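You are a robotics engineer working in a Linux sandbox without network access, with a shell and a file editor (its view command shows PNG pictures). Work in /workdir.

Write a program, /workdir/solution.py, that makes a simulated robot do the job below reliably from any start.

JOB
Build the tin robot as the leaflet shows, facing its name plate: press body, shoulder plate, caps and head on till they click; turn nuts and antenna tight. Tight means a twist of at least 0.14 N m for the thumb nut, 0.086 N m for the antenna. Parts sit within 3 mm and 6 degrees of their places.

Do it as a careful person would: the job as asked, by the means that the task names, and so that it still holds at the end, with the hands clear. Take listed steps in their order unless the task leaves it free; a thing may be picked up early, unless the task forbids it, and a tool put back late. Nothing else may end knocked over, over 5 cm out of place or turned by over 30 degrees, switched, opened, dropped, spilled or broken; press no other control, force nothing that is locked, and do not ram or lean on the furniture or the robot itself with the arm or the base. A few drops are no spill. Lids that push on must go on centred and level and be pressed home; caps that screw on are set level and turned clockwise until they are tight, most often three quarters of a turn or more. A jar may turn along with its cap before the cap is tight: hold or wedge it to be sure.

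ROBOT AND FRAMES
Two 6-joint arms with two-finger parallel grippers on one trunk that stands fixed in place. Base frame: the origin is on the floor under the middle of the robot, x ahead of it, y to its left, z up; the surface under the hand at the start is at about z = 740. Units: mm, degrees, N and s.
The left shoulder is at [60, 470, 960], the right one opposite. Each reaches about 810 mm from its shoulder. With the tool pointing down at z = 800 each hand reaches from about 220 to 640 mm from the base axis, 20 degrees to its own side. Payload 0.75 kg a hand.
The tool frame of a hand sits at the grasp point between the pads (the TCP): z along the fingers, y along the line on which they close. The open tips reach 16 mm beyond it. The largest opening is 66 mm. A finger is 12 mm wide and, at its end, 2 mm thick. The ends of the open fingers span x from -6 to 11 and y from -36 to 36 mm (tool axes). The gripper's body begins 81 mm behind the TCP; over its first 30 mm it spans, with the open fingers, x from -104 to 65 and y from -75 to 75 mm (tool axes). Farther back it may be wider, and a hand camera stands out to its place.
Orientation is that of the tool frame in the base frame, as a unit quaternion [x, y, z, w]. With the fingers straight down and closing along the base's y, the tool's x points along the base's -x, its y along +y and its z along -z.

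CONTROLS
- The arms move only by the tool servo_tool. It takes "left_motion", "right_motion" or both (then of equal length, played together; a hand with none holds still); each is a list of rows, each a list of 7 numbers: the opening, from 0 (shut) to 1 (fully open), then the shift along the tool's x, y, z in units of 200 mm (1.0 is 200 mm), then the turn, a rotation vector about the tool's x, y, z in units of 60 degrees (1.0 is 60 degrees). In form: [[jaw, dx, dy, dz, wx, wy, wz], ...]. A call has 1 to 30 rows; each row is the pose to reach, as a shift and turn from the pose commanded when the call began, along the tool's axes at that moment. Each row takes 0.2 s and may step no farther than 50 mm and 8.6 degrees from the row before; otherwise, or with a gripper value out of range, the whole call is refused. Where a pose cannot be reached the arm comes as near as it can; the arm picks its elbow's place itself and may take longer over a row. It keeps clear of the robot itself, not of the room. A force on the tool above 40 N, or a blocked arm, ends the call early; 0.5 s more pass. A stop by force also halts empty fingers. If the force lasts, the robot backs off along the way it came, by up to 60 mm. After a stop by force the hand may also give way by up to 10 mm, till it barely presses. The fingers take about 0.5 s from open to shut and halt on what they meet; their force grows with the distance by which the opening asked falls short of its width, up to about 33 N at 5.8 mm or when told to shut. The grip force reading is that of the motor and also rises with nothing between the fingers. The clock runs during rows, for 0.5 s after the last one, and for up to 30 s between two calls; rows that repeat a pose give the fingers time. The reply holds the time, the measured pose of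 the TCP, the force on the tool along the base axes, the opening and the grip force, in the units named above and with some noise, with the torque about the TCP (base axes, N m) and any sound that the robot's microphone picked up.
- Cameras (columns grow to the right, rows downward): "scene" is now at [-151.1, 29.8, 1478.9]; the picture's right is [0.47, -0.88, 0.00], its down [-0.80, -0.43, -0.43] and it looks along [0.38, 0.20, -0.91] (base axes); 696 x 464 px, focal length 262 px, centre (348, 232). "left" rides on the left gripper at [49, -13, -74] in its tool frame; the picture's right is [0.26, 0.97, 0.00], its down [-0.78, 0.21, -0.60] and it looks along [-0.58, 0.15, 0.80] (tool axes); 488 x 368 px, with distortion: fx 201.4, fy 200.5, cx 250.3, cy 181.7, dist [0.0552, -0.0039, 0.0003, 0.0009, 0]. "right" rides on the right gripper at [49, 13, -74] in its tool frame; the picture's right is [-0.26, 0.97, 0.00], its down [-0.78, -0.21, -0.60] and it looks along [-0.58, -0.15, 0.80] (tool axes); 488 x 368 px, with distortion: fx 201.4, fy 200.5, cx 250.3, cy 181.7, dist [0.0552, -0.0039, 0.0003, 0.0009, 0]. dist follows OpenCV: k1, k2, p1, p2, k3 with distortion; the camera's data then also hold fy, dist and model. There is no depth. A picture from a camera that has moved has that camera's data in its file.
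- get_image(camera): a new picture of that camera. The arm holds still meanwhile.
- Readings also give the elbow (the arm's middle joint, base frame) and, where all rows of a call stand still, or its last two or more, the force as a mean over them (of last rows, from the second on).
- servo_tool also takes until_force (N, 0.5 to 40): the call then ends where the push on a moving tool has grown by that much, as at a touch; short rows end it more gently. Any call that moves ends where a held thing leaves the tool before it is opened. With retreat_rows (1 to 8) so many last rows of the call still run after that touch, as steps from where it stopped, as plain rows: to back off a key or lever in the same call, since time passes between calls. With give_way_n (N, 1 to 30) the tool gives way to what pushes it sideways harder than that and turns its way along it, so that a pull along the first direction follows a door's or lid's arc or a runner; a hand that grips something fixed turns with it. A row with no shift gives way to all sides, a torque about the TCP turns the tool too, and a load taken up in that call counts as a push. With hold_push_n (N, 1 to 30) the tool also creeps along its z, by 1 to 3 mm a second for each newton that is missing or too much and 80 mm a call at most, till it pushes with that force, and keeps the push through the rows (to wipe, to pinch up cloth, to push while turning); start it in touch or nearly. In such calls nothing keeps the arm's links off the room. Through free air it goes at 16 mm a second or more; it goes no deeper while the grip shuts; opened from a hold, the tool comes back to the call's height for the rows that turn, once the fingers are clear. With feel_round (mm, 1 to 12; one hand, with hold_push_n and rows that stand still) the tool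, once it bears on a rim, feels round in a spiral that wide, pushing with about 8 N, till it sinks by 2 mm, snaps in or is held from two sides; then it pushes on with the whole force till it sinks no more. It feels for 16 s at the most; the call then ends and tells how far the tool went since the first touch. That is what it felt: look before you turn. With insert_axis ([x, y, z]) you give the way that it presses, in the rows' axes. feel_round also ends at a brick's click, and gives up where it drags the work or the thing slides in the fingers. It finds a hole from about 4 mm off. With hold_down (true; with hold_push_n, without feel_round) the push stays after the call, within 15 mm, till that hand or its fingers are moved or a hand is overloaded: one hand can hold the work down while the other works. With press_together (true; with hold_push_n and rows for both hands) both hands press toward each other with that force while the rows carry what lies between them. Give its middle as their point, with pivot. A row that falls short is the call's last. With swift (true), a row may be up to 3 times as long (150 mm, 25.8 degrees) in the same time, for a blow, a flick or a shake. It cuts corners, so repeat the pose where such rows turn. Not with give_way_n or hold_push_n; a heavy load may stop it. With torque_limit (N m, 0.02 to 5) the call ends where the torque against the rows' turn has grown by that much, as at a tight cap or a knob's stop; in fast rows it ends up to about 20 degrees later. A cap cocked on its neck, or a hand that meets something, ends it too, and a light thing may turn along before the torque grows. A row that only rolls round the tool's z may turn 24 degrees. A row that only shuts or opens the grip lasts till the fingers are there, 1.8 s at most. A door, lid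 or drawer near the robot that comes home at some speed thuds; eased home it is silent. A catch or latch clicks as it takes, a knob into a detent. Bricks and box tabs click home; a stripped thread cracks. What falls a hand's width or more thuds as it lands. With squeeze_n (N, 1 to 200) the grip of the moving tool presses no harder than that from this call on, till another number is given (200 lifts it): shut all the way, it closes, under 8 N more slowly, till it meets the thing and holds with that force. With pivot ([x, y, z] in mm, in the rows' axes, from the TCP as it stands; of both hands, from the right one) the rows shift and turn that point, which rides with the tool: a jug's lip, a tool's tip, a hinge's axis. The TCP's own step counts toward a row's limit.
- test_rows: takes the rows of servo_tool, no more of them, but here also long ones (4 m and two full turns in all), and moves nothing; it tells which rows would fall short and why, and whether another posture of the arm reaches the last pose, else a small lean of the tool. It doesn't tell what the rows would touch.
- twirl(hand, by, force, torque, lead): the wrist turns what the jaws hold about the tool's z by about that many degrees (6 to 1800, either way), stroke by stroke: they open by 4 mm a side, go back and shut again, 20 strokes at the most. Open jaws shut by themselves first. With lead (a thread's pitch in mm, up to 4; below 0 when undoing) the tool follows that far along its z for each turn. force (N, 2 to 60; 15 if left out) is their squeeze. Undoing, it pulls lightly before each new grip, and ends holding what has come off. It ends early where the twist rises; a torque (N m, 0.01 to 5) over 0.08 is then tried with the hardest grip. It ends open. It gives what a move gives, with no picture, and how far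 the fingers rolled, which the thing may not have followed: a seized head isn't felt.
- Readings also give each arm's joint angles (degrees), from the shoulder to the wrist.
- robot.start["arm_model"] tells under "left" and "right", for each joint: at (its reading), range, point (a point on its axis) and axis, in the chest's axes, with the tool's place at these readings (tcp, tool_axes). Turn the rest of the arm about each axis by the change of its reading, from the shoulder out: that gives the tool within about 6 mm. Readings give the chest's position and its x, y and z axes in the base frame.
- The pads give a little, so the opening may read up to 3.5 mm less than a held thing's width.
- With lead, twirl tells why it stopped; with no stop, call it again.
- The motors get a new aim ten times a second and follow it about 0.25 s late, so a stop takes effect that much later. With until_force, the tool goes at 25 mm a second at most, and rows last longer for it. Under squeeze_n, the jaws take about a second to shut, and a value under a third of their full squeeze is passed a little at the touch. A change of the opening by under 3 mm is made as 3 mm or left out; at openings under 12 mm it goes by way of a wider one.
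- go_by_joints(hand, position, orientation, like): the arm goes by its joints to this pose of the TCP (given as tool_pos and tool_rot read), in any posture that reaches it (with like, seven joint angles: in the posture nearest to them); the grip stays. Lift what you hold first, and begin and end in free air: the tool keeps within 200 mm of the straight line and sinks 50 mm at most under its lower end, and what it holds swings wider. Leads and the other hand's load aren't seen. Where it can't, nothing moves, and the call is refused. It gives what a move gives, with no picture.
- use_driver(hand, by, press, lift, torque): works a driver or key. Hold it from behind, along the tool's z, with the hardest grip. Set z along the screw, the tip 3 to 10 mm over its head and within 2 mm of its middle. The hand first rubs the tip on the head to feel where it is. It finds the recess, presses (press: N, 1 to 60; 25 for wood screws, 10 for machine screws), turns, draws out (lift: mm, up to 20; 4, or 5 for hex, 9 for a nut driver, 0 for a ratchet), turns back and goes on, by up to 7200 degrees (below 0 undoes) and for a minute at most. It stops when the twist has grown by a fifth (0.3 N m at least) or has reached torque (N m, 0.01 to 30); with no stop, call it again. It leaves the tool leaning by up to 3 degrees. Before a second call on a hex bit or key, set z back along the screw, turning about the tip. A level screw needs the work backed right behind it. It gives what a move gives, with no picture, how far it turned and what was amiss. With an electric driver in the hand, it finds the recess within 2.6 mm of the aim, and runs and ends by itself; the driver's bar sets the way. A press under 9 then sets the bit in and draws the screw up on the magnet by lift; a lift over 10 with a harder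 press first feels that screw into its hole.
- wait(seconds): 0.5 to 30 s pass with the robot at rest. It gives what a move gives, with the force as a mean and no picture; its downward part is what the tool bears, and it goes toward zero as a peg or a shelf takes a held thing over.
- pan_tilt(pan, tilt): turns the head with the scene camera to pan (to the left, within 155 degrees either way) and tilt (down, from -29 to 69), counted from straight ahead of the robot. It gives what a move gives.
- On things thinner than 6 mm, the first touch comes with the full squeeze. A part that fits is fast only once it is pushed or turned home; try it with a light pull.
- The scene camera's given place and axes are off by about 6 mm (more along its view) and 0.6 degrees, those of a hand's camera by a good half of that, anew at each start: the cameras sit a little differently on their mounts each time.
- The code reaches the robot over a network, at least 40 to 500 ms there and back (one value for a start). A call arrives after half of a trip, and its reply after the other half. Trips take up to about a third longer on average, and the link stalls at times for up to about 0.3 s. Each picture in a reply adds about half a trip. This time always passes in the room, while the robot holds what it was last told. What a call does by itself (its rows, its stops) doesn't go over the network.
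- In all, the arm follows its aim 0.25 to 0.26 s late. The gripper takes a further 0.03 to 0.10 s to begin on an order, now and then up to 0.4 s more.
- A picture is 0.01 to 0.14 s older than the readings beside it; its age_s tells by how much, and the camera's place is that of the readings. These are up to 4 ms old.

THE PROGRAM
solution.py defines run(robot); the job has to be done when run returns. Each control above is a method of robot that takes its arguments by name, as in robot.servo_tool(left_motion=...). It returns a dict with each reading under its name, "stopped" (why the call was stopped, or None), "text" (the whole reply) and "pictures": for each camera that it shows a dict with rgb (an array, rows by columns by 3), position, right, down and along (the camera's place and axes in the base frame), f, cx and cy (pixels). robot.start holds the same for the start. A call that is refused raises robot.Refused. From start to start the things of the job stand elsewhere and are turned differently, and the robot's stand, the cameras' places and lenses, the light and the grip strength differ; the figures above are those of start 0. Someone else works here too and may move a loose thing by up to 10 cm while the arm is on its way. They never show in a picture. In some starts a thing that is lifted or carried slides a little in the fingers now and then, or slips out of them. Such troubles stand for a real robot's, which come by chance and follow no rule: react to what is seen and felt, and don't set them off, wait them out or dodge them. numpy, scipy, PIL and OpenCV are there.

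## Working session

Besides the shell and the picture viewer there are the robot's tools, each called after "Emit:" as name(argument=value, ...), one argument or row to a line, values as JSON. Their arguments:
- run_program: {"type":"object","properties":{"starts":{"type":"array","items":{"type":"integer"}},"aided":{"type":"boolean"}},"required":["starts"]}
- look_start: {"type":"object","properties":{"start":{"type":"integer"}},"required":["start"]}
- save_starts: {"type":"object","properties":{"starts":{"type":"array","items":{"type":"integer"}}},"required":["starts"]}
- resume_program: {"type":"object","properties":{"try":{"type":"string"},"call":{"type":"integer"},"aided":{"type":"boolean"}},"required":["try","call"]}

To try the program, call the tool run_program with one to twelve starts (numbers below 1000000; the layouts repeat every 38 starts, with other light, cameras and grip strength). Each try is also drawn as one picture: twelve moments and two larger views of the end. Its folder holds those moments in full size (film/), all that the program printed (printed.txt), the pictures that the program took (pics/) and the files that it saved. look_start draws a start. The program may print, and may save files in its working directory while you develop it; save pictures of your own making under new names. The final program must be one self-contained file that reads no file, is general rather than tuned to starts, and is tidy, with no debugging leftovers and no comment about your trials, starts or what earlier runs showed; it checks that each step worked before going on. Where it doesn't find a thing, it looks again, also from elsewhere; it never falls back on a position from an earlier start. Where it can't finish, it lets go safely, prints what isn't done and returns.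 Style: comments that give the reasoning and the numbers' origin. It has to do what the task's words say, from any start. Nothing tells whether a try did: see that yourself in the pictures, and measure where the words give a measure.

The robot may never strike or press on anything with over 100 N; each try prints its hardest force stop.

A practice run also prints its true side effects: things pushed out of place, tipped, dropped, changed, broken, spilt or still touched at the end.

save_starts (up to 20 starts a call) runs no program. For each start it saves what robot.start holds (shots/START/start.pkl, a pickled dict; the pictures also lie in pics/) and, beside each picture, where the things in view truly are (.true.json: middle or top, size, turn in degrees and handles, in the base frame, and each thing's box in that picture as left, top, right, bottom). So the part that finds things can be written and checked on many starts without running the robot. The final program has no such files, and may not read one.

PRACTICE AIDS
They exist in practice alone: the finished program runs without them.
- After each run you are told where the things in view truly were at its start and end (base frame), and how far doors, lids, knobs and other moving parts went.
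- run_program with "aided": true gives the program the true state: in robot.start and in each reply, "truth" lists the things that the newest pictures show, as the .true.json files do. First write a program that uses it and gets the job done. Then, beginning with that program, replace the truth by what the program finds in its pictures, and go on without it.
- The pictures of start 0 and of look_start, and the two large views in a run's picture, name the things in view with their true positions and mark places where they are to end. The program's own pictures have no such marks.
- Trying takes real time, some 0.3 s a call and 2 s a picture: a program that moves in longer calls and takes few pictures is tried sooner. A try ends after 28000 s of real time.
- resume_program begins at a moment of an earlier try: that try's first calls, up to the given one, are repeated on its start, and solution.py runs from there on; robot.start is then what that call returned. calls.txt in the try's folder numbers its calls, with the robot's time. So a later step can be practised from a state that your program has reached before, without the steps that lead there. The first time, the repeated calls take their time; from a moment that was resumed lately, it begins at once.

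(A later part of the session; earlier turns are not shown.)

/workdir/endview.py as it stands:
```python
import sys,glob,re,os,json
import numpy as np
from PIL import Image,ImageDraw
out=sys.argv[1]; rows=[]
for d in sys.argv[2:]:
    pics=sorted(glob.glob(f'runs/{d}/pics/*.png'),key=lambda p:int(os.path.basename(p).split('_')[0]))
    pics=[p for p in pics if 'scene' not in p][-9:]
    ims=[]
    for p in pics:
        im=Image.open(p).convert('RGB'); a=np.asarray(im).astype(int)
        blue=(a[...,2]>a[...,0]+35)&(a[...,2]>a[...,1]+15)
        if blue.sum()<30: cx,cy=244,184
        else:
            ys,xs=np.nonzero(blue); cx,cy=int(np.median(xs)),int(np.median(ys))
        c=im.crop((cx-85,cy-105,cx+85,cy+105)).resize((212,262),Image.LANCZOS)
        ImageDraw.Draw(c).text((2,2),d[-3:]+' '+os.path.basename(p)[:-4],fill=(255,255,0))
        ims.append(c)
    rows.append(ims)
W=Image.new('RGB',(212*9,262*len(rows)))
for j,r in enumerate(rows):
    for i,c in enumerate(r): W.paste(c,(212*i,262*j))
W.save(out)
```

Emit:
run_program(
  starts=[312,252,253,254,255,256,257,258,259,260,261,262],
)

```text
start 312: the program ran to its end; ended at 1683 s after 1056 calls; force stops 0; side effects: none; picture: runs/093_start312/film.png
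truly, at the start (base frame, mm): robot stand middle [440.0, 47.0, 790.0], turned -178.0 degrees; robot foot middle [280.0, 247.0, 748.0], turned 2.0 degrees; robot leg middle [675.0, 343.0, 763.0], turned -72.0 degrees; robot foot middle [303.0, 498.0, 748.0], turned -178.0 degrees; robot leg middle [492.0, 156.0, 763.0], turned -93.0 degrees; hip plate middle [442.0, 355.0, 745.0], turned -169.0 degrees; spring motor middle [363.0, 233.0, 757.0], turned -15.0 degrees; chest panel middle [546.0, 376.0, 761.0], turned -93.0 degrees; winding key middle [543.0, 302.0, 763.0], turned -93.0 degrees; robot arm middle [426.0, -418.0, 748.0], turned -87.0 degrees; robot arm middle [344.0, -331.0, 748.0], turned 44.0 degrees; neck ring middle [306.0, 98.0, 745.0], turned -3.0 degrees; crown disc middle [418.0, -113.0, 745.0], turned -37.0 degrees; thumb nut middle [725.0, 387.0, 747.0], turned -173.0 degrees; thumb nut middle [598.0, 20.0, 747.0], turned 55.0 degrees; robot body middle [514.0, 499.0, 768.0], turned 151.0 degrees
truly, at the end (base frame, mm): robot stand middle [438.0, 153.0, 790.0], turned -130.0 degrees; robot foot middle [420.0, 139.0, 764.0], turned -130.0 degrees; robot leg middle [429.0, 132.0, 795.0], turned -54.0 degrees; robot foot middle [448.0, 173.0, 764.0], turned -130.0 degrees; robot leg middle [458.0, 166.0, 795.0], turned -167.0 degrees; hip plate middle [443.0, 149.0, 823.0], turned 50.0 degrees; chest panel middle [428.0, 163.0, 869.0], turned -130.0 degrees; winding key middle [423.0, 119.0, 869.0], turned -131.0 degrees; robot arm middle [385.0, 132.0, 909.0], turned -131.0 degrees; robot arm middle [451.0, 210.0, 909.0], turned -131.0 degrees; neck ring middle [443.0, 150.0, 906.0], turned 2.0 degrees; crown disc middle [443.0, 149.0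, 954.0], turned -61.0 degrees; robot body middle [443.0, 149.0, 859.0], turned -130.0 degrees; shoulder plate middle [443.0, 149.0, 907.0], turned 50.0 degrees; shoulder cap middle [410.0, 111.0, 925.0], turned -23.0 degrees; shoulder cap middle [476.0, 188.0, 925.0], turned -70.0 degrees
Trouble: the fingers shut to 0.0 mm on the leg.
Trouble: the leg is not where it was.
The robot is built.

start 252: the program ran to its end; ended at 1811 s after 1041 calls; force stops 0; side effects: none; picture: runs/093_start252/film.png
truly, at the start (base frame, mm): robot stand middle [437.0, -43.0, 790.0], turned -85.0 degrees; robot foot middle [268.0, 236.0, 748.0], turned -90.0 degrees; robot leg middle [332.0, -172.0, 763.0], turned 94.0 degrees; robot foot middle [526.0, 82.0, 748.0], turned 139.0 degrees; robot leg middle [546.0, 303.0, 763.0], turned -180.0 degrees; hip plate middle [381.0, 482.0, 745.0], turned -68.0 degrees; spring motor middle [346.0, 180.0, 757.0], turned -159.0 degrees; chest panel middle [453.0, 261.0, 761.0], turned -74.0 degrees; winding key middle [473.0, 190.0, 763.0], turned -74.0 degrees; robot arm middle [350.0, -523.0, 748.0], turned 48.0 degrees; robot arm middle [478.0, -464.0, 748.0], turned -21.0 degrees; neck ring middle [555.0, -346.0, 745.0], turned 11.0 degrees; crown disc middle [281.0, 108.0, 745.0], turned -150.0 degrees; thumb nut middle [420.0, 112.0, 747.0], turned -142.0 degrees; thumb nut middle [537.0, 16.0, 747.0], turned -174.0 degrees; robot body middle [345.0, 314.0, 768.0], turned 17.0 degrees
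truly, at the end (base frame, mm): robot stand middle [351.0, 162.0, 790.0], turned -56.0 degrees; robot foot middle [335.0, 176.0, 764.0], turned -56.0 degrees; robot leg middle [368.0, 147.0, 795.0], turned 88.0 degrees; robot foot middle [359.0, 140.0, 764.0], turned -56.0 degrees; robot leg middle [344.0, 183.0, 795.0], turned 115.0 degrees; hip plate middle [356.0, 164.0, 823.0], turned -56.0 degrees; chest panel middle [339.0, 153.0, 869.0], turned -56.0 degrees; winding key middle [379.0, 137.0, 869.0], turned -56.0 degrees; robot arm middle [357.0, 104.0, 909.0], turned -57.0 degrees; robot arm middle [300.0, 188.0, 909.0], turned -56.0 degrees; neck ring middle [356.0, 165.0, 906.0], turned -4.0 degrees; crown disc middle [357.0, 164.0, 955.0], turned 166.0 degrees; robot body middle [356.0, 164.0, 859.0], turned -56.0 degrees; shoulder plate middle [356.0, 164.0, 907.0], turned 124.0 degrees; shoulder cap middle [328.0, 207.0, 925.0], turned -133.0 degrees; shoulder cap middle [385.0, 122.0, 925.0], turned 116.0 degrees
The robot is built.

start 253: the program ran to its end; ended at 1766 s after 1048 calls; force stops 0; side effects: none; picture: runs/093_start253/film.png
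truly, at the start (base frame, mm): robot stand middle [414.0, -50.0, 790.0], turned -90.0 degrees; robot foot middle [597.0, 232.0, 748.0], turned 99.0 degrees; robot leg middle [301.0, 195.0, 763.0], turned 65.0 degrees; robot foot middle [253.0, -86.0, 748.0], turned -35.0 degrees; robot leg middle [528.0, -100.0, 763.0], turned 54.0 degrees; hip plate middle [303.0, 80.0, 745.0], turned 95.0 degrees; spring motor middle [218.0, 347.0, 757.0], turned -78.0 degrees; chest panel middle [491.0, 260.0, 761.0], turned -85.0 degrees; winding key middle [498.0, 186.0, 763.0], turned -85.0 degrees; robot arm middle [537.0, -279.0, 748.0], turned -2.0 degrees; robot arm middle [362.0, -575.0, 748.0], turned 33.0 degrees; neck ring middle [324.0, -88.0, 745.0], turned 65.0 degrees; crown disc middle [435.0, -282.0, 745.0], turned 175.0 degrees; thumb nut middle [421.0, 149.0, 747.0], turned -126.0 degrees; thumb nut middle [493.0, -175.0, 747.0], turned -146.0 degrees; robot body middle [400.0, 297.0, 768.0], turned -177.0 degrees
truly, at the end (base frame, mm): robot stand middle [353.0, 227.0, 790.0], turned -81.0 degrees; robot foot middle [344.0, 247.0, 764.0], turned -80.0 degrees; robot leg middle [355.0, 249.0, 795.0], turned 0.0 degrees; robot foot middle [351.0, 204.0, 764.0], turned -81.0 degrees; robot leg middle [362.0, 206.0, 795.0], turned 35.0 degrees; hip plate middle [359.0, 228.0, 823.0], turned 99.0 degrees; chest panel middle [338.0, 224.0, 869.0], turned -81.0 degrees; winding key middle [369.0, 193.0, 869.0], turned -81.0 degrees; robot arm middle [317.0, 273.0, 909.0], turned -81.0 degrees; robot arm middle [334.0, 171.0, 909.0], turned -80.0 degrees; neck ring middle [359.0, 227.0, 906.0], turned 14.0 degrees; crown disc middle [358.0, 227.0, 955.0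], turned -168.0 degrees; robot body middle [359.0, 228.0, 859.0], turned -81.0 degrees; shoulder plate middle [359.0, 228.0, 907.0], turned 100.0 degrees; shoulder cap middle [350.0, 278.0, 925.0], turned 151.0 degrees; shoulder cap middle [367.0, 177.0, 925.0], turned -144.0 degrees
The robot is built.

start 254: the program ran to its end; ended at 1857 s after 1055 calls; force stops 0; side effects: none; picture: runs/093_start254/film.png
truly, at the start (base frame, mm): robot stand middle [557.0, -1.0, 790.0], turned 179.0 degrees; robot foot middle [333.0, 426.0, 748.0], turned 93.0 degrees; robot leg middle [510.0, 106.0, 763.0], turned -115.0 degrees; robot foot middle [430.0, 214.0, 748.0], turned 114.0 degrees; robot leg middle [586.0, 134.0, 763.0], turned -2.0 degrees; hip plate middle [331.0, 344.0, 745.0], turned 129.0 degrees; spring motor middle [335.0, 518.0, 757.0], turned -29.0 degrees; chest panel middle [600.0, 340.0, 761.0], turned -90.0 degrees; winding key middle [600.0, 266.0, 763.0], turned -90.0 degrees; robot arm middle [468.0, -301.0, 748.0], turned 122.0 degrees; robot arm middle [401.0, -138.0, 748.0], turned -149.0 degrees; neck ring middle [421.0, -41.0, 745.0], turned 166.0 degrees; crown disc middle [636.0, -197.0, 745.0], turned 69.0 degrees; thumb nut middle [728.0, 410.0, 747.0], turned -124.0 degrees; thumb nut middle [432.0, 304.0, 747.0], turned -157.0 degrees; robot body middle [549.0, 494.0, 768.0], turned 65.0 degrees
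truly, at the end (base frame, mm): robot stand middle [406.0, 177.0, 790.0], turned 109.0 degrees; robot foot middle [419.0, 158.0, 764.0], turned 110.0 degrees; robot leg middle [408.0, 154.0, 795.0], turned 164.0 degrees; robot foot middle [404.0, 199.0, 764.0], turned 109.0 degrees; robot leg middle [393.0, 196.0, 795.0], turned -92.0 degrees; hip plate middle [401.0, 175.0, 823.0], turned 109.0 degrees; winding key middle [386.0, 208.0, 869.0], turned 109.0 degrees; robot arm middle [415.0, 235.0, 909.0], turned 110.0 degrees; robot arm middle [449.0, 138.0, 909.0], turned 109.0 degrees; neck ring middle [401.0, 175.0, 906.0], turned 94.0 degrees; crown disc middle [401.0, 175.0, 955.0], turned 44.0 degrees; robot body middle [401.0, 175.0, 859.0], turned 109.0 degrees; shoulder plate middle [401.0, 175.0, 907.0], turned 109.0 degrees; shoulder cap middle [418.0, 127.0, 925.0], turned 57.0 degrees; shoulder cap middle [384.0, 223.0, 925.0], turned 79.0 degrees; robot head middle [401.0, 175.0, 940.0], turned 111.0 degrees
Trouble: the left arm was stopped: stopped in row 4 (left hand): the held thing left the tool; the commanded pose is now the measured one.
The robot is built.

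start 255: the program ran to its end; ended at 1689 s after 998 calls; force stops 0; side effects: none; picture: runs/093_start255/film.png
truly, at the start (base frame, mm): robot stand middle [349.0, 154.0, 790.0], turned -140.0 degrees; robot foot middle [314.0, 352.0, 748.0], turned 64.0 degrees; robot leg middle [444.0, -86.0, 763.0], turned 45.0 degrees; robot foot middle [483.0, 522.0, 748.0], turned -66.0 degrees; robot leg middle [561.0, 85.0, 763.0], turned 130.0 degrees; hip plate middle [326.0, 444.0, 745.0], turned -143.0 degrees; spring motor middle [475.0, 187.0, 757.0], turned 28.0 degrees; chest panel middle [572.0, 406.0, 761.0], turned -92.0 degrees; winding key middle [570.0, 332.0, 763.0], turned -92.0 degrees; robot arm middle [341.0, -311.0, 748.0], turned 4.0 degrees; robot arm middle [548.0, -344.0, 748.0], turned 165.0 degrees; neck ring middle [334.0, -17.0, 745.0], turned -88.0 degrees; crown disc middle [516.0, -21.0, 745.0], turned -117.0 degrees; thumb nut middle [552.0, 258.0, 747.0], turned -73.0 degrees; thumb nut middle [346.0, 572.0, 747.0], turned -8.0 degrees; robot body middle [414.0, 318.0, 768.0], turned 80.0 degrees
truly, at the end (base frame, mm): robot stand middle [356.0, 219.0, 790.0], turned -129.0 degrees; robot foot middle [365.0, 239.0, 764.0], turned -129.0 degrees; robot leg middle [347.0, 197.0, 795.0], turned 13.0 degrees; robot foot middle [337.0, 205.0, 764.0], turned -128.0 degrees; robot leg middle [375.0, 232.0, 795.0], turned 59.0 degrees; hip plate middle [361.0, 214.0, 823.0], turned 51.0 degrees; chest panel middle [344.0, 228.0, 869.0], turned -129.0 degrees; winding key middle [340.0, 185.0, 869.0], turned -130.0 degrees; robot arm middle [367.0, 276.0, 909.0], turned -130.0 degrees; robot arm middle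 [302.0, 196.0, 909.0], turned -129.0 degrees; neck ring middle [361.0, 214.0, 906.0], turned -126.0 degrees; crown disc middle [360.0, 215.0, 955.0], turned -136.0 degrees; robot body middle [361.0, 214.0, 859.0], turned -129.0 degrees; shoulder plate middle [361.0, 214.0, 907.0], turned -129.0 degrees; shoulder cap middle [329.0, 175.0, 925.0], turned -153.0 degrees; shoulder cap middle [393.0, 254.0, 925.0], turned 99.0 degrees
The robot is built.

start 256: the program ran to its end; ended at 1931 s after 1169 calls; force stops 0; side effects: none; picture: runs/093_start256/film.png
truly, at the start (base frame, mm): robot stand middle [483.0, 19.0, 790.0], turned 127.0 degrees; robot foot middle [318.0, 183.0, 748.0], turned -113.0 degrees; robot leg middle [601.0, 358.0, 763.0], turned 167.0 degrees; robot foot middle [328.0, -17.0, 748.0], turned -111.0 degrees; robot leg middle [631.0, 269.0, 763.0], turned 83.0 degrees; hip plate middle [365.0, 382.0, 745.0], turned 25.0 degrees; spring motor middle [320.0, 65.0, 757.0], turned -69.0 degrees; chest panel middle [542.0, 270.0, 761.0], turned -95.0 degrees; winding key middle [535.0, 196.0, 763.0], turned -95.0 degrees; robot arm middle [569.0, -278.0, 748.0], turned 133.0 degrees; robot arm middle [371.0, -336.0, 748.0], turned -53.0 degrees; neck ring middle [497.0, -172.0, 745.0], turned 71.0 degrees; crown disc middle [597.0, -152.0, 745.0], turned -69.0 degrees; thumb nut middle [681.0, 166.0, 747.0], turned -51.0 degrees; thumb nut middle [701.0, 429.0, 747.0], turned -137.0 degrees; robot body middle [412.0, 243.0, 768.0], turned 8.0 degrees
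truly, at the end (base frame, mm): robot stand middle [336.0, 240.0, 790.0], turned 88.0 degrees; robot foot middle [341.0, 217.0, 764.0], turned 88.0 degrees; robot leg middle [329.0, 218.0, 795.0], turned 91.0 degrees; robot foot middle [342.0, 261.0, 764.0], turned 88.0 degrees; robot leg middle [331.0, 262.0, 795.0], turned 4.0 degrees; hip plate middle [330.0, 239.0, 823.0], turned -93.0 degrees; spring motor middle [327.0, 239.0, 869.0], turned -93.0 degrees; chest panel middle [541.0, 270.0, 761.0], turned -95.0 degrees; winding key middle [593.0, 440.0, 742.0], turned -92.0 degrees; robot arm middle [569.0, -278.0, 748.0], turned 133.0 degrees; robot arm middle [371.0, -336.0, 748.0], turned -53.0 degrees; neck ring middle [497.0, -172.0, 745.0], turned 71.0 degrees; crown disc middle [597.0, -152.0, 745.0], turned -69.0 degrees; robot body middle [330.0, 239.0, 859.0], turned 87.0 degrees; shoulder plate middle [388.0, -170.0, 758.0], turned -140.0 degrees; shoulder cap middle [523.0, -105.0, 747.0], turned -163.0 degrees
Trouble: the left arm was stopped: stopped in row 4 (left hand): the held thing left the tool; the commanded pose is now the measured one.
Trouble: the left arm was stopped: stopped in row 3 (left hand): the held thing left the tool; the commanded pose is now the measured one.
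Trouble: the left arm was stopped: stopped in row 4 (left hand): the held thing left the tool; the commanded pose is now the measured one.
Trouble: the left arm was stopped: stopped in row 3 (left hand): the held thing left the tool; the commanded pose is now the measured one.
Trouble: the left arm was stopped: stopped in row 6 (left hand): the held thing left the tool; the commanded pose is now the measured one.
Trouble: the key does not go in.
Trouble: the key stops 25 mm short of its place.
Trouble: the key stops 12 mm short of its place.
Trouble: the fingers shut to 0.0 mm on the key.
Trouble: the key is not where it was.
Trouble: the fingers shut to 0.0 mm on the key.
Trouble: the left arm was stopped: stopped in row 4 (left hand): the held thing left the tool; the commanded pose is now the measured one.
Trouble: the fingers shut to 0.0 mm on the key.
Trouble: the key is not where it was.
Trouble: the fingers shut to 0.0 mm on the key.
Trouble: the fingers shut to 0.0 mm on the key.
Trouble: the key is not where it was.
Trouble: no hand can get at the key.
Trouble: the fingers shut to 0.0 mm on the key.
Trouble: the key is not where it was.
Giving up, as it failed 15 times over. Not done: key, panel, shoulder, arm, arm, cap, cap, ring, head, crown, antenna.

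start 257: the program ran to its end; ended at 1771 s after 979 calls; force stops 0; side effects: none; picture: runs/093_start257/film.png
truly, at the start (base frame, mm): robot stand middle [464.0, 150.0, 790.0], turned -90.0 degrees; robot foot middle [585.0, 175.0, 748.0], turned -171.0 degrees; robot leg middle [503.0, 18.0, 763.0], turned -114.0 degrees; robot foot middle [458.0, 504.0, 748.0], turned -52.0 degrees; robot leg middle [352.0, 353.0, 763.0], turned 122.0 degrees; hip plate middle [301.0, 537.0, 745.0], turned 123.0 degrees; spring motor middle [422.0, 385.0, 757.0], turned 95.0 degrees; chest panel middle [601.0, 459.0, 761.0], turned -119.0 degrees; winding key middle [565.0, 395.0, 763.0], turned -119.0 degrees; robot arm middle [362.0, 32.0, 748.0], turned -80.0 degrees; robot arm middle [312.0, -207.0, 748.0], turned 86.0 degrees; neck ring middle [380.0, 193.0, 745.0], turned 97.0 degrees; crown disc middle [286.0, -143.0, 745.0], turned -128.0 degrees; thumb nut middle [538.0, 253.0, 747.0], turned -119.0 degrees; thumb nut middle [255.0, 211.0, 747.0], turned -114.0 degrees; robot body middle [517.0, 615.0, 768.0], turned -152.0 degrees
truly, at the end (base frame, mm): robot stand middle [396.0, 236.0, 790.0], turned -56.0 degrees; robot foot middle [404.0, 215.0, 764.0], turned -57.0 degrees; robot leg middle [413.0, 221.0, 795.0], turned -169.0 degrees; robot foot middle [379.0, 251.0, 764.0], turned -56.0 degrees; robot leg middle [389.0, 258.0, 795.0], turned 72.0 degrees; hip plate middle [401.0, 240.0, 823.0], turned 124.0 degrees; chest panel middle [383.0, 229.0, 869.0], turned -57.0 degrees; winding key middle [425.0, 212.0, 869.0], turned -56.0 degrees; robot arm middle [346.0, 264.0, 909.0], turned -57.0 degrees; robot arm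 middle [401.0, 179.0, 909.0], turned -57.0 degrees; neck ring middle [402.0, 240.0, 906.0], turned -20.0 degrees; crown disc middle [401.0, 240.0, 955.0], turned -171.0 degrees; robot body middle [401.0, 240.0, 859.0], turned -57.0 degrees; shoulder plate middle [401.0, 240.0, 907.0], turned -57.0 degrees; shoulder cap middle [429.0, 197.0, 925.0], turned 16.0 degrees; shoulder cap middle [373.0, 282.0, 925.0], turned -61.0 degrees
Trouble: the left arm was stopped: stopped in row 5 (left hand): the held thing left the tool; the commanded pose is now the measured one.
The robot is built.

start 258: the program ran to its end; ended at 1784 s after 1059 calls; force stops 0; side effects: none; picture: runs/093_start258/film.png
truly, at the start (base frame, mm): robot stand middle [553.0, 38.0, 790.0], turned 93.0 degrees; robot foot middle [399.0, 38.0, 748.0], turned 12.0 degrees; robot leg middle [512.0, 208.0, 763.0], turned -83.0 degrees; robot foot middle [321.0, 42.0, 748.0], turned 121.0 degrees; robot leg middle [367.0, 392.0, 763.0], turned 10.0 degrees; hip plate middle [587.0, 526.0, 745.0], turned -74.0 degrees; spring motor middle [572.0, 419.0, 757.0], turned -93.0 degrees; chest panel middle [595.0, 259.0, 761.0], turned -87.0 degrees; winding key middle [599.0, 186.0, 763.0], turned -87.0 degrees; robot arm middle [591.0, -259.0, 748.0], turned 1.0 degrees; robot arm middle [620.0, -416.0, 748.0], turned 12.0 degrees; neck ring middle [475.0, -123.0, 745.0], turned -140.0 degrees; crown disc middle [534.0, -124.0, 745.0], turned 20.0 degrees; thumb nut middle [542.0, 258.0, 747.0], turned -118.0 degrees; thumb nut middle [348.0, 244.0, 747.0], turned 13.0 degrees; robot body middle [471.0, 319.0, 768.0], turned 88.0 degrees
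truly, at the end (base frame, mm): robot stand middle [422.0, 174.0, 790.0], turned 105.0 degrees; robot foot middle [433.0, 155.0, 764.0], turned 106.0 degrees; robot leg middle [411.0, 194.0, 795.0], turned -156.0 degrees; robot foot middle [422.0, 197.0, 764.0], turned 106.0 degrees; robot leg middle [423.0, 151.0, 795.0], turned -80.0 degrees; hip plate middle [417.0, 173.0, 823.0], turned -75.0 degrees; winding key middle [405.0, 207.0, 869.0], turned 104.0 degrees; robot arm middle [463.0, 133.0, 909.0], turned 105.0 degrees; robot arm middle [436.0, 231.0, 909.0], turned 105.0 degrees; neck ring middle [417.0, 174.0, 906.0], turned -127.0 degrees; crown disc middle [417.0, 172.0, 955.0], turned 34.0 degrees; robot body middle [417.0, 173.0, 859.0], turned 105.0 degrees; shoulder plate middle [417.0, 173.0, 907.0], turned -75.0 degrees; shoulder cap middle [430.0, 124.0, 925.0], turned -163.0 degrees; shoulder cap middle [404.0, 222.0, 925.0], turned -135.0 degrees; robot head middle [417.0, 173.0, 940.0], turned 107.0 degrees
Trouble: the fingers met something on the way to the nut.
The robot is built.

start 259: the program ran to its end; ended at 2006 s after 1101 calls; force stops 0; side effects: none; picture: runs/093_start259/film.png
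truly, at the start (base frame, mm): robot stand middle [474.0, 35.0, 790.0], turned -90.0 degrees; robot foot middle [383.0, 474.0, 748.0], turned 87.0 degrees; robot leg middle [373.0, 153.0, 763.0], turned 40.0 degrees; robot foot middle [592.0, 130.0, 748.0], turned -103.0 degrees; robot leg middle [521.0, 436.0, 763.0], turned -71.0 degrees; hip plate middle [308.0, 295.0, 745.0], turned -8.0 degrees; spring motor middle [388.0, 357.0, 757.0], turned -98.0 degrees; chest panel middle [587.0, 337.0, 761.0], turned -85.0 degrees; winding key middle [594.0, 264.0, 763.0], turned -85.0 degrees; robot arm middle [394.0, -212.0, 748.0], turned 96.0 degrees; robot arm middle [456.0, -318.0, 748.0], turned 43.0 degrees; neck ring middle [430.0, 202.0, 745.0], turned -153.0 degrees; crown disc middle [538.0, -190.0, 745.0], turned -27.0 degrees; thumb nut middle [572.0, -27.0, 747.0], turned -102.0 degrees; thumb nut middle [468.0, 142.0, 747.0], turned 138.0 degrees; robot body middle [351.0, 3.0, 768.0], turned -155.0 degrees
truly, at the end (base frame, mm): robot stand middle [406.0, 192.0, 790.0], turned -63.0 degrees; robot foot middle [391.0, 208.0, 764.0], turned -63.0 degrees; robot leg middle [401.0, 213.0, 795.0], turned 65.0 degrees; robot foot middle [412.0, 169.0, 764.0], turned -63.0 degrees; robot leg middle [422.0, 174.0, 795.0], turned -160.0 degrees; hip plate middle [412.0, 194.0, 823.0], turned -63.0 degrees; chest panel middle [393.0, 184.0, 869.0], turned -63.0 degrees; winding key middle [432.0, 163.0, 869.0], turned -63.0 degrees; robot arm middle [359.0, 224.0, 909.0], turned -63.0 degrees; robot arm middle [405.0, 133.0, 909.0], turned -63.0 degrees; neck ring middle [412.0, 194.0, 906.0], turned 147.0 degrees; crown disc middle [412.0, 193.0, 955.0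], turned -35.0 degrees; robot body middle [412.0, 194.0, 859.0], turned -63.0 degrees; shoulder plate middle [412.0, 194.0, 907.0], turned 117.0 degrees; shoulder cap middle [388.0, 239.0, 925.0], turned 79.0 degrees; shoulder cap middle [435.0, 149.0, 925.0], turned -29.0 degrees
Trouble: the stand is not where it was.
Trouble: the right arm was stopped: stopped in row 9 (right hand): the held thing left the tool; the commanded pose is now the measured one.
Trouble: the crown is not where it was.
The robot is built.

start 260: the program ran to its end; ended at 1698 s after 926 calls; force stops 0; side effects: none; picture: runs/093_start260/film.png
truly, at the start (base frame, mm): robot stand middle [418.0, 217.0, 790.0], turned 179.0 degrees; robot foot middle [542.0, 83.0, 748.0], turned 66.0 degrees; robot leg middle [403.0, 373.0, 763.0], turned 2.0 degrees; robot foot middle [461.0, 361.0, 748.0], turned 38.0 degrees; robot leg middle [604.0, 302.0, 763.0], turned -13.0 degrees; hip plate middle [286.0, 295.0, 745.0], turned 130.0 degrees; spring motor middle [336.0, 470.0, 757.0], turned -13.0 degrees; chest panel middle [547.0, 334.0, 761.0], turned -99.0 degrees; winding key middle [535.0, 261.0, 763.0], turned -99.0 degrees; robot arm middle [351.0, 90.0, 748.0], turned 165.0 degrees; robot arm middle [321.0, -8.0, 748.0], turned 85.0 degrees; neck ring middle [561.0, 161.0, 745.0], turned 172.0 degrees; crown disc middle [407.0, -86.0, 745.0], turned -15.0 degrees; thumb nut middle [570.0, -46.0, 747.0], turned -120.0 degrees; thumb nut middle [467.0, 120.0, 747.0], turned -68.0 degrees; robot body middle [482.0, 472.0, 768.0], turned 80.0 degrees
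truly, at the end (base frame, mm): robot stand middle [418.0, 235.0, 790.0], turned -174.0 degrees; robot foot middle [396.0, 238.0, 764.0], turned -174.0 degrees; robot leg middle [440.0, 232.0, 795.0], turned 72.0 degrees; robot foot middle [439.0, 243.0, 764.0], turned -174.0 degrees; robot leg middle [397.0, 227.0, 795.0], turned 42.0 degrees; hip plate middle [418.0, 230.0, 823.0], turned -174.0 degrees; chest panel middle [416.0, 251.0, 869.0], turned -174.0 degrees; winding key middle [382.0, 222.0, 869.0], turned -175.0 degrees; robot arm middle [464.0, 268.0, 909.0], turned -172.0 degrees; robot arm middle [364.0, 257.0, 909.0], turned -173.0 degrees; neck ring middle [418.0, 229.0, 906.0], turned -152.0 degrees; crown disc middle [418.0, 231.0, 955.0], turned -45.0 degrees; robot body middle [418.0, 230.0, 859.0], turned -174.0 degrees; shoulder plate middle [418.0, 230.0, 907.0], turned -174.0 degrees; shoulder cap middle [367.0, 224.0, 925.0], turned -96.0 degrees; shoulder cap middle [469.0, 235.0, 925.0], turned -109.0 degrees
The robot is built.

start 261: the program ran to its end; ended at 1581 s after 983 calls; force stops 0; side effects: none; picture: runs/093_start261/film.png
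truly, at the start (base frame, mm): robot stand middle [509.0, 146.0, 790.0], turned -4.0 degrees; robot foot middle [379.0, 315.0, 748.0], turned -50.0 degrees; robot leg middle [560.0, -3.0, 763.0], turned -44.0 degrees; robot foot middle [289.0, 184.0, 748.0], turned -62.0 degrees; robot leg middle [409.0, 55.0, 763.0], turned 31.0 degrees; hip plate middle [352.0, 444.0, 745.0], turned -115.0 degrees; spring motor middle [414.0, 560.0, 757.0], turned -50.0 degrees; chest panel middle [485.0, 440.0, 761.0], turned -101.0 degrees; winding key middle [470.0, 368.0, 763.0], turned -101.0 degrees; robot arm middle [392.0, -303.0, 748.0], turned 158.0 degrees; robot arm middle [278.0, -94.0, 748.0], turned 171.0 degrees; neck ring middle [451.0, 261.0, 745.0], turned 23.0 degrees; crown disc middle [287.0, 72.0, 745.0], turned 120.0 degrees; thumb nut middle [250.0, 369.0, 747.0], turned -1.0 degrees; thumb nut middle [312.0, -18.0, 747.0], turned 116.0 degrees; robot body middle [591.0, 531.0, 768.0], turned -42.0 degrees
truly, at the end (base frame, mm): robot stand middle [418.0, 190.0, 790.0], turned -10.0 degrees; robot foot middle [396.0, 189.0, 764.0], turned -10.0 degrees; robot leg middle [441.0, 192.0, 795.0], turned 73.0 degrees; robot foot middle [439.0, 181.0, 764.0], turned -10.0 degrees; robot leg middle [398.0, 200.0, 795.0], turned 88.0 degrees; hip plate middle [419.0, 196.0, 823.0], turned 170.0 degrees; chest panel middle [415.0, 175.0, 869.0], turned -10.0 degrees; winding key middle [456.0, 195.0, 869.0], turned -10.0 degrees; robot arm middle [464.0, 155.0, 909.0], turned -10.0 degrees; robot arm middle [363.0, 172.0, 909.0], turned -10.0 degrees; neck ring middle [420.0, 196.0, 906.0], turned 1.0 degrees; crown disc middle [420.0, 197.0, 955.0],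 turned 111.0 degrees; robot body middle [419.0, 196.0, 859.0], turned -10.0 degrees; shoulder plate middle [419.0, 196.0, 907.0], turned -10.0 degrees; shoulder cap middle [470.0, 188.0, 925.0], turned 124.0 degrees; shoulder cap middle [369.0, 205.0, 925.0], turned 67.0 degrees
The robot is built.

start 262: the program ran to its end; ended at 2195 s after 1015 calls; force stops 0; side effects: none; picture: runs/093_start262/film.png
truly, at the start (base frame, mm): robot stand middle [512.0, 15.0, 790.0], turned 106.0 degrees; robot foot middle [294.0, -22.0, 748.0], turned -124.0 degrees; robot leg middle [395.0, 56.0, 763.0], turned 69.0 degrees; robot foot middle [423.0, 431.0, 748.0], turned 78.0 degrees; robot leg middle [586.0, 148.0, 763.0], turned 146.0 degrees; hip plate middle [322.0, 186.0, 745.0], turned 15.0 degrees; spring motor middle [369.0, 362.0, 757.0], turned -103.0 degrees; chest panel middle [605.0, 318.0, 761.0], turned -85.0 degrees; winding key middle [611.0, 244.0, 763.0], turned -85.0 degrees; robot arm middle [439.0, -165.0, 748.0], turned -90.0 degrees; robot arm middle [292.0, -237.0, 748.0], turned 19.0 degrees; neck ring middle [536.0, -229.0, 745.0], turned 143.0 degrees; crown disc middle [255.0, -339.0, 745.0], turned 60.0 degrees; thumb nut middle [372.0, 263.0, 747.0], turned -170.0 degrees; thumb nut middle [326.0, 261.0, 747.0], turned -122.0 degrees; robot body middle [468.0, 188.0, 768.0], turned -77.0 degrees
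truly, at the end (base frame, mm): robot stand middle [439.0, 139.0, 790.0], turned 97.0 degrees; robot foot middle [442.0, 161.0, 764.0], turned 98.0 degrees; robot leg middle [435.0, 116.0, 795.0], turned 0.0 degrees; robot foot middle [447.0, 118.0, 764.0], turned 97.0 degrees; robot leg middle [430.0, 161.0, 795.0], turned 81.0 degrees; hip plate middle [433.0, 139.0, 823.0], turned -83.0 degrees; winding key middle [426.0, 174.0, 869.0], turned 96.0 degrees; robot arm middle [472.0, 92.0, 909.0], turned 97.0 degrees; robot arm middle [460.0, 194.0, 909.0], turned 97.0 degrees; neck ring middle [433.0, 139.0, 906.0], turned 151.0 degrees; crown disc middle [433.0, 138.0, 955.0], turned 71.0 degrees; robot body middle [433.0, 139.0, 859.0], turned 97.0 degrees; shoulder plate middle [433.0, 139.0, 907.0], turned 97.0 degrees; shoulder cap middle [439.0, 88.0, 925.0], turned 101.0 degrees; shoulder cap middle [427.0, 190.0, 925.0], turned -73.0 degrees; robot head middle [433.0, 139.0, 940.0], turned 99.0 degrees
The robot is built.
```

```bash
cd /workdir; ls runs/093_start256/pics | grep scene.png | cut -d_ -f1 | sort -n | tr '\n' ' '; echo; ls runs/093_start256/pics | grep png | cut -d_ -f1 | sort -n | awk '$1>=600' | tr '\n' ' '; python endview.py ev093a.png 093_start312 093_start252 093_start253 093_start254 093_start255 093_start257 && python endview.py ev093b.png 093_start258 093_start259 093_start260 093_start261 093_start262
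```

```text
000 007 143 158 161 178 181 214 231 234 271 298 339 366 457 547 580 593 596 631 634 690 998 1010 1018 1021 1051 1065 1068 1069 1071 1101 1109 1112 1113 1115 1145 1148 1165 1173 1176 1188 1191 1222 
600 602 606 613 615 617 619 622 624 627 630 631 634 636 638 640 643 645 648 651 653 657 660 667 671 673 676 677 683 684 687 688 690 694 698 701 703 707 708 712 713 730 731 745 746 760 761 776 777 783 787 789 792 793 799 800 813 814 817 818 824 826 829 830 843 844 848 849 866 867 871 872 877 879 882 883 885 886 891 892 900 904 906 909 910 916 917 920 921 927 930 933 934 951 952 954 955 960 962 965 966 968 969 971 972 977 979 986 990 995 997 998 1000 1009 1010 1013 1017 1018 1021 1023 1025 1027 1031 1033 1037 1041 1050 1051 1053 1055 1064 1065 1068 1069 1071 1073 1075 1077 1081 1083 1087 1091 1100 1101 1103 1108 1109 1112 1113 1115 1117 1119 1121 1125 1127 1131 1135 1144 1145 1148 1150 1153 1155 1164 1165 1167 1172 1173 1176 1178 1180 1187 1188 1191 1193 1196 1198 1202 1204 1208 1211 1221 1222 1224 
```

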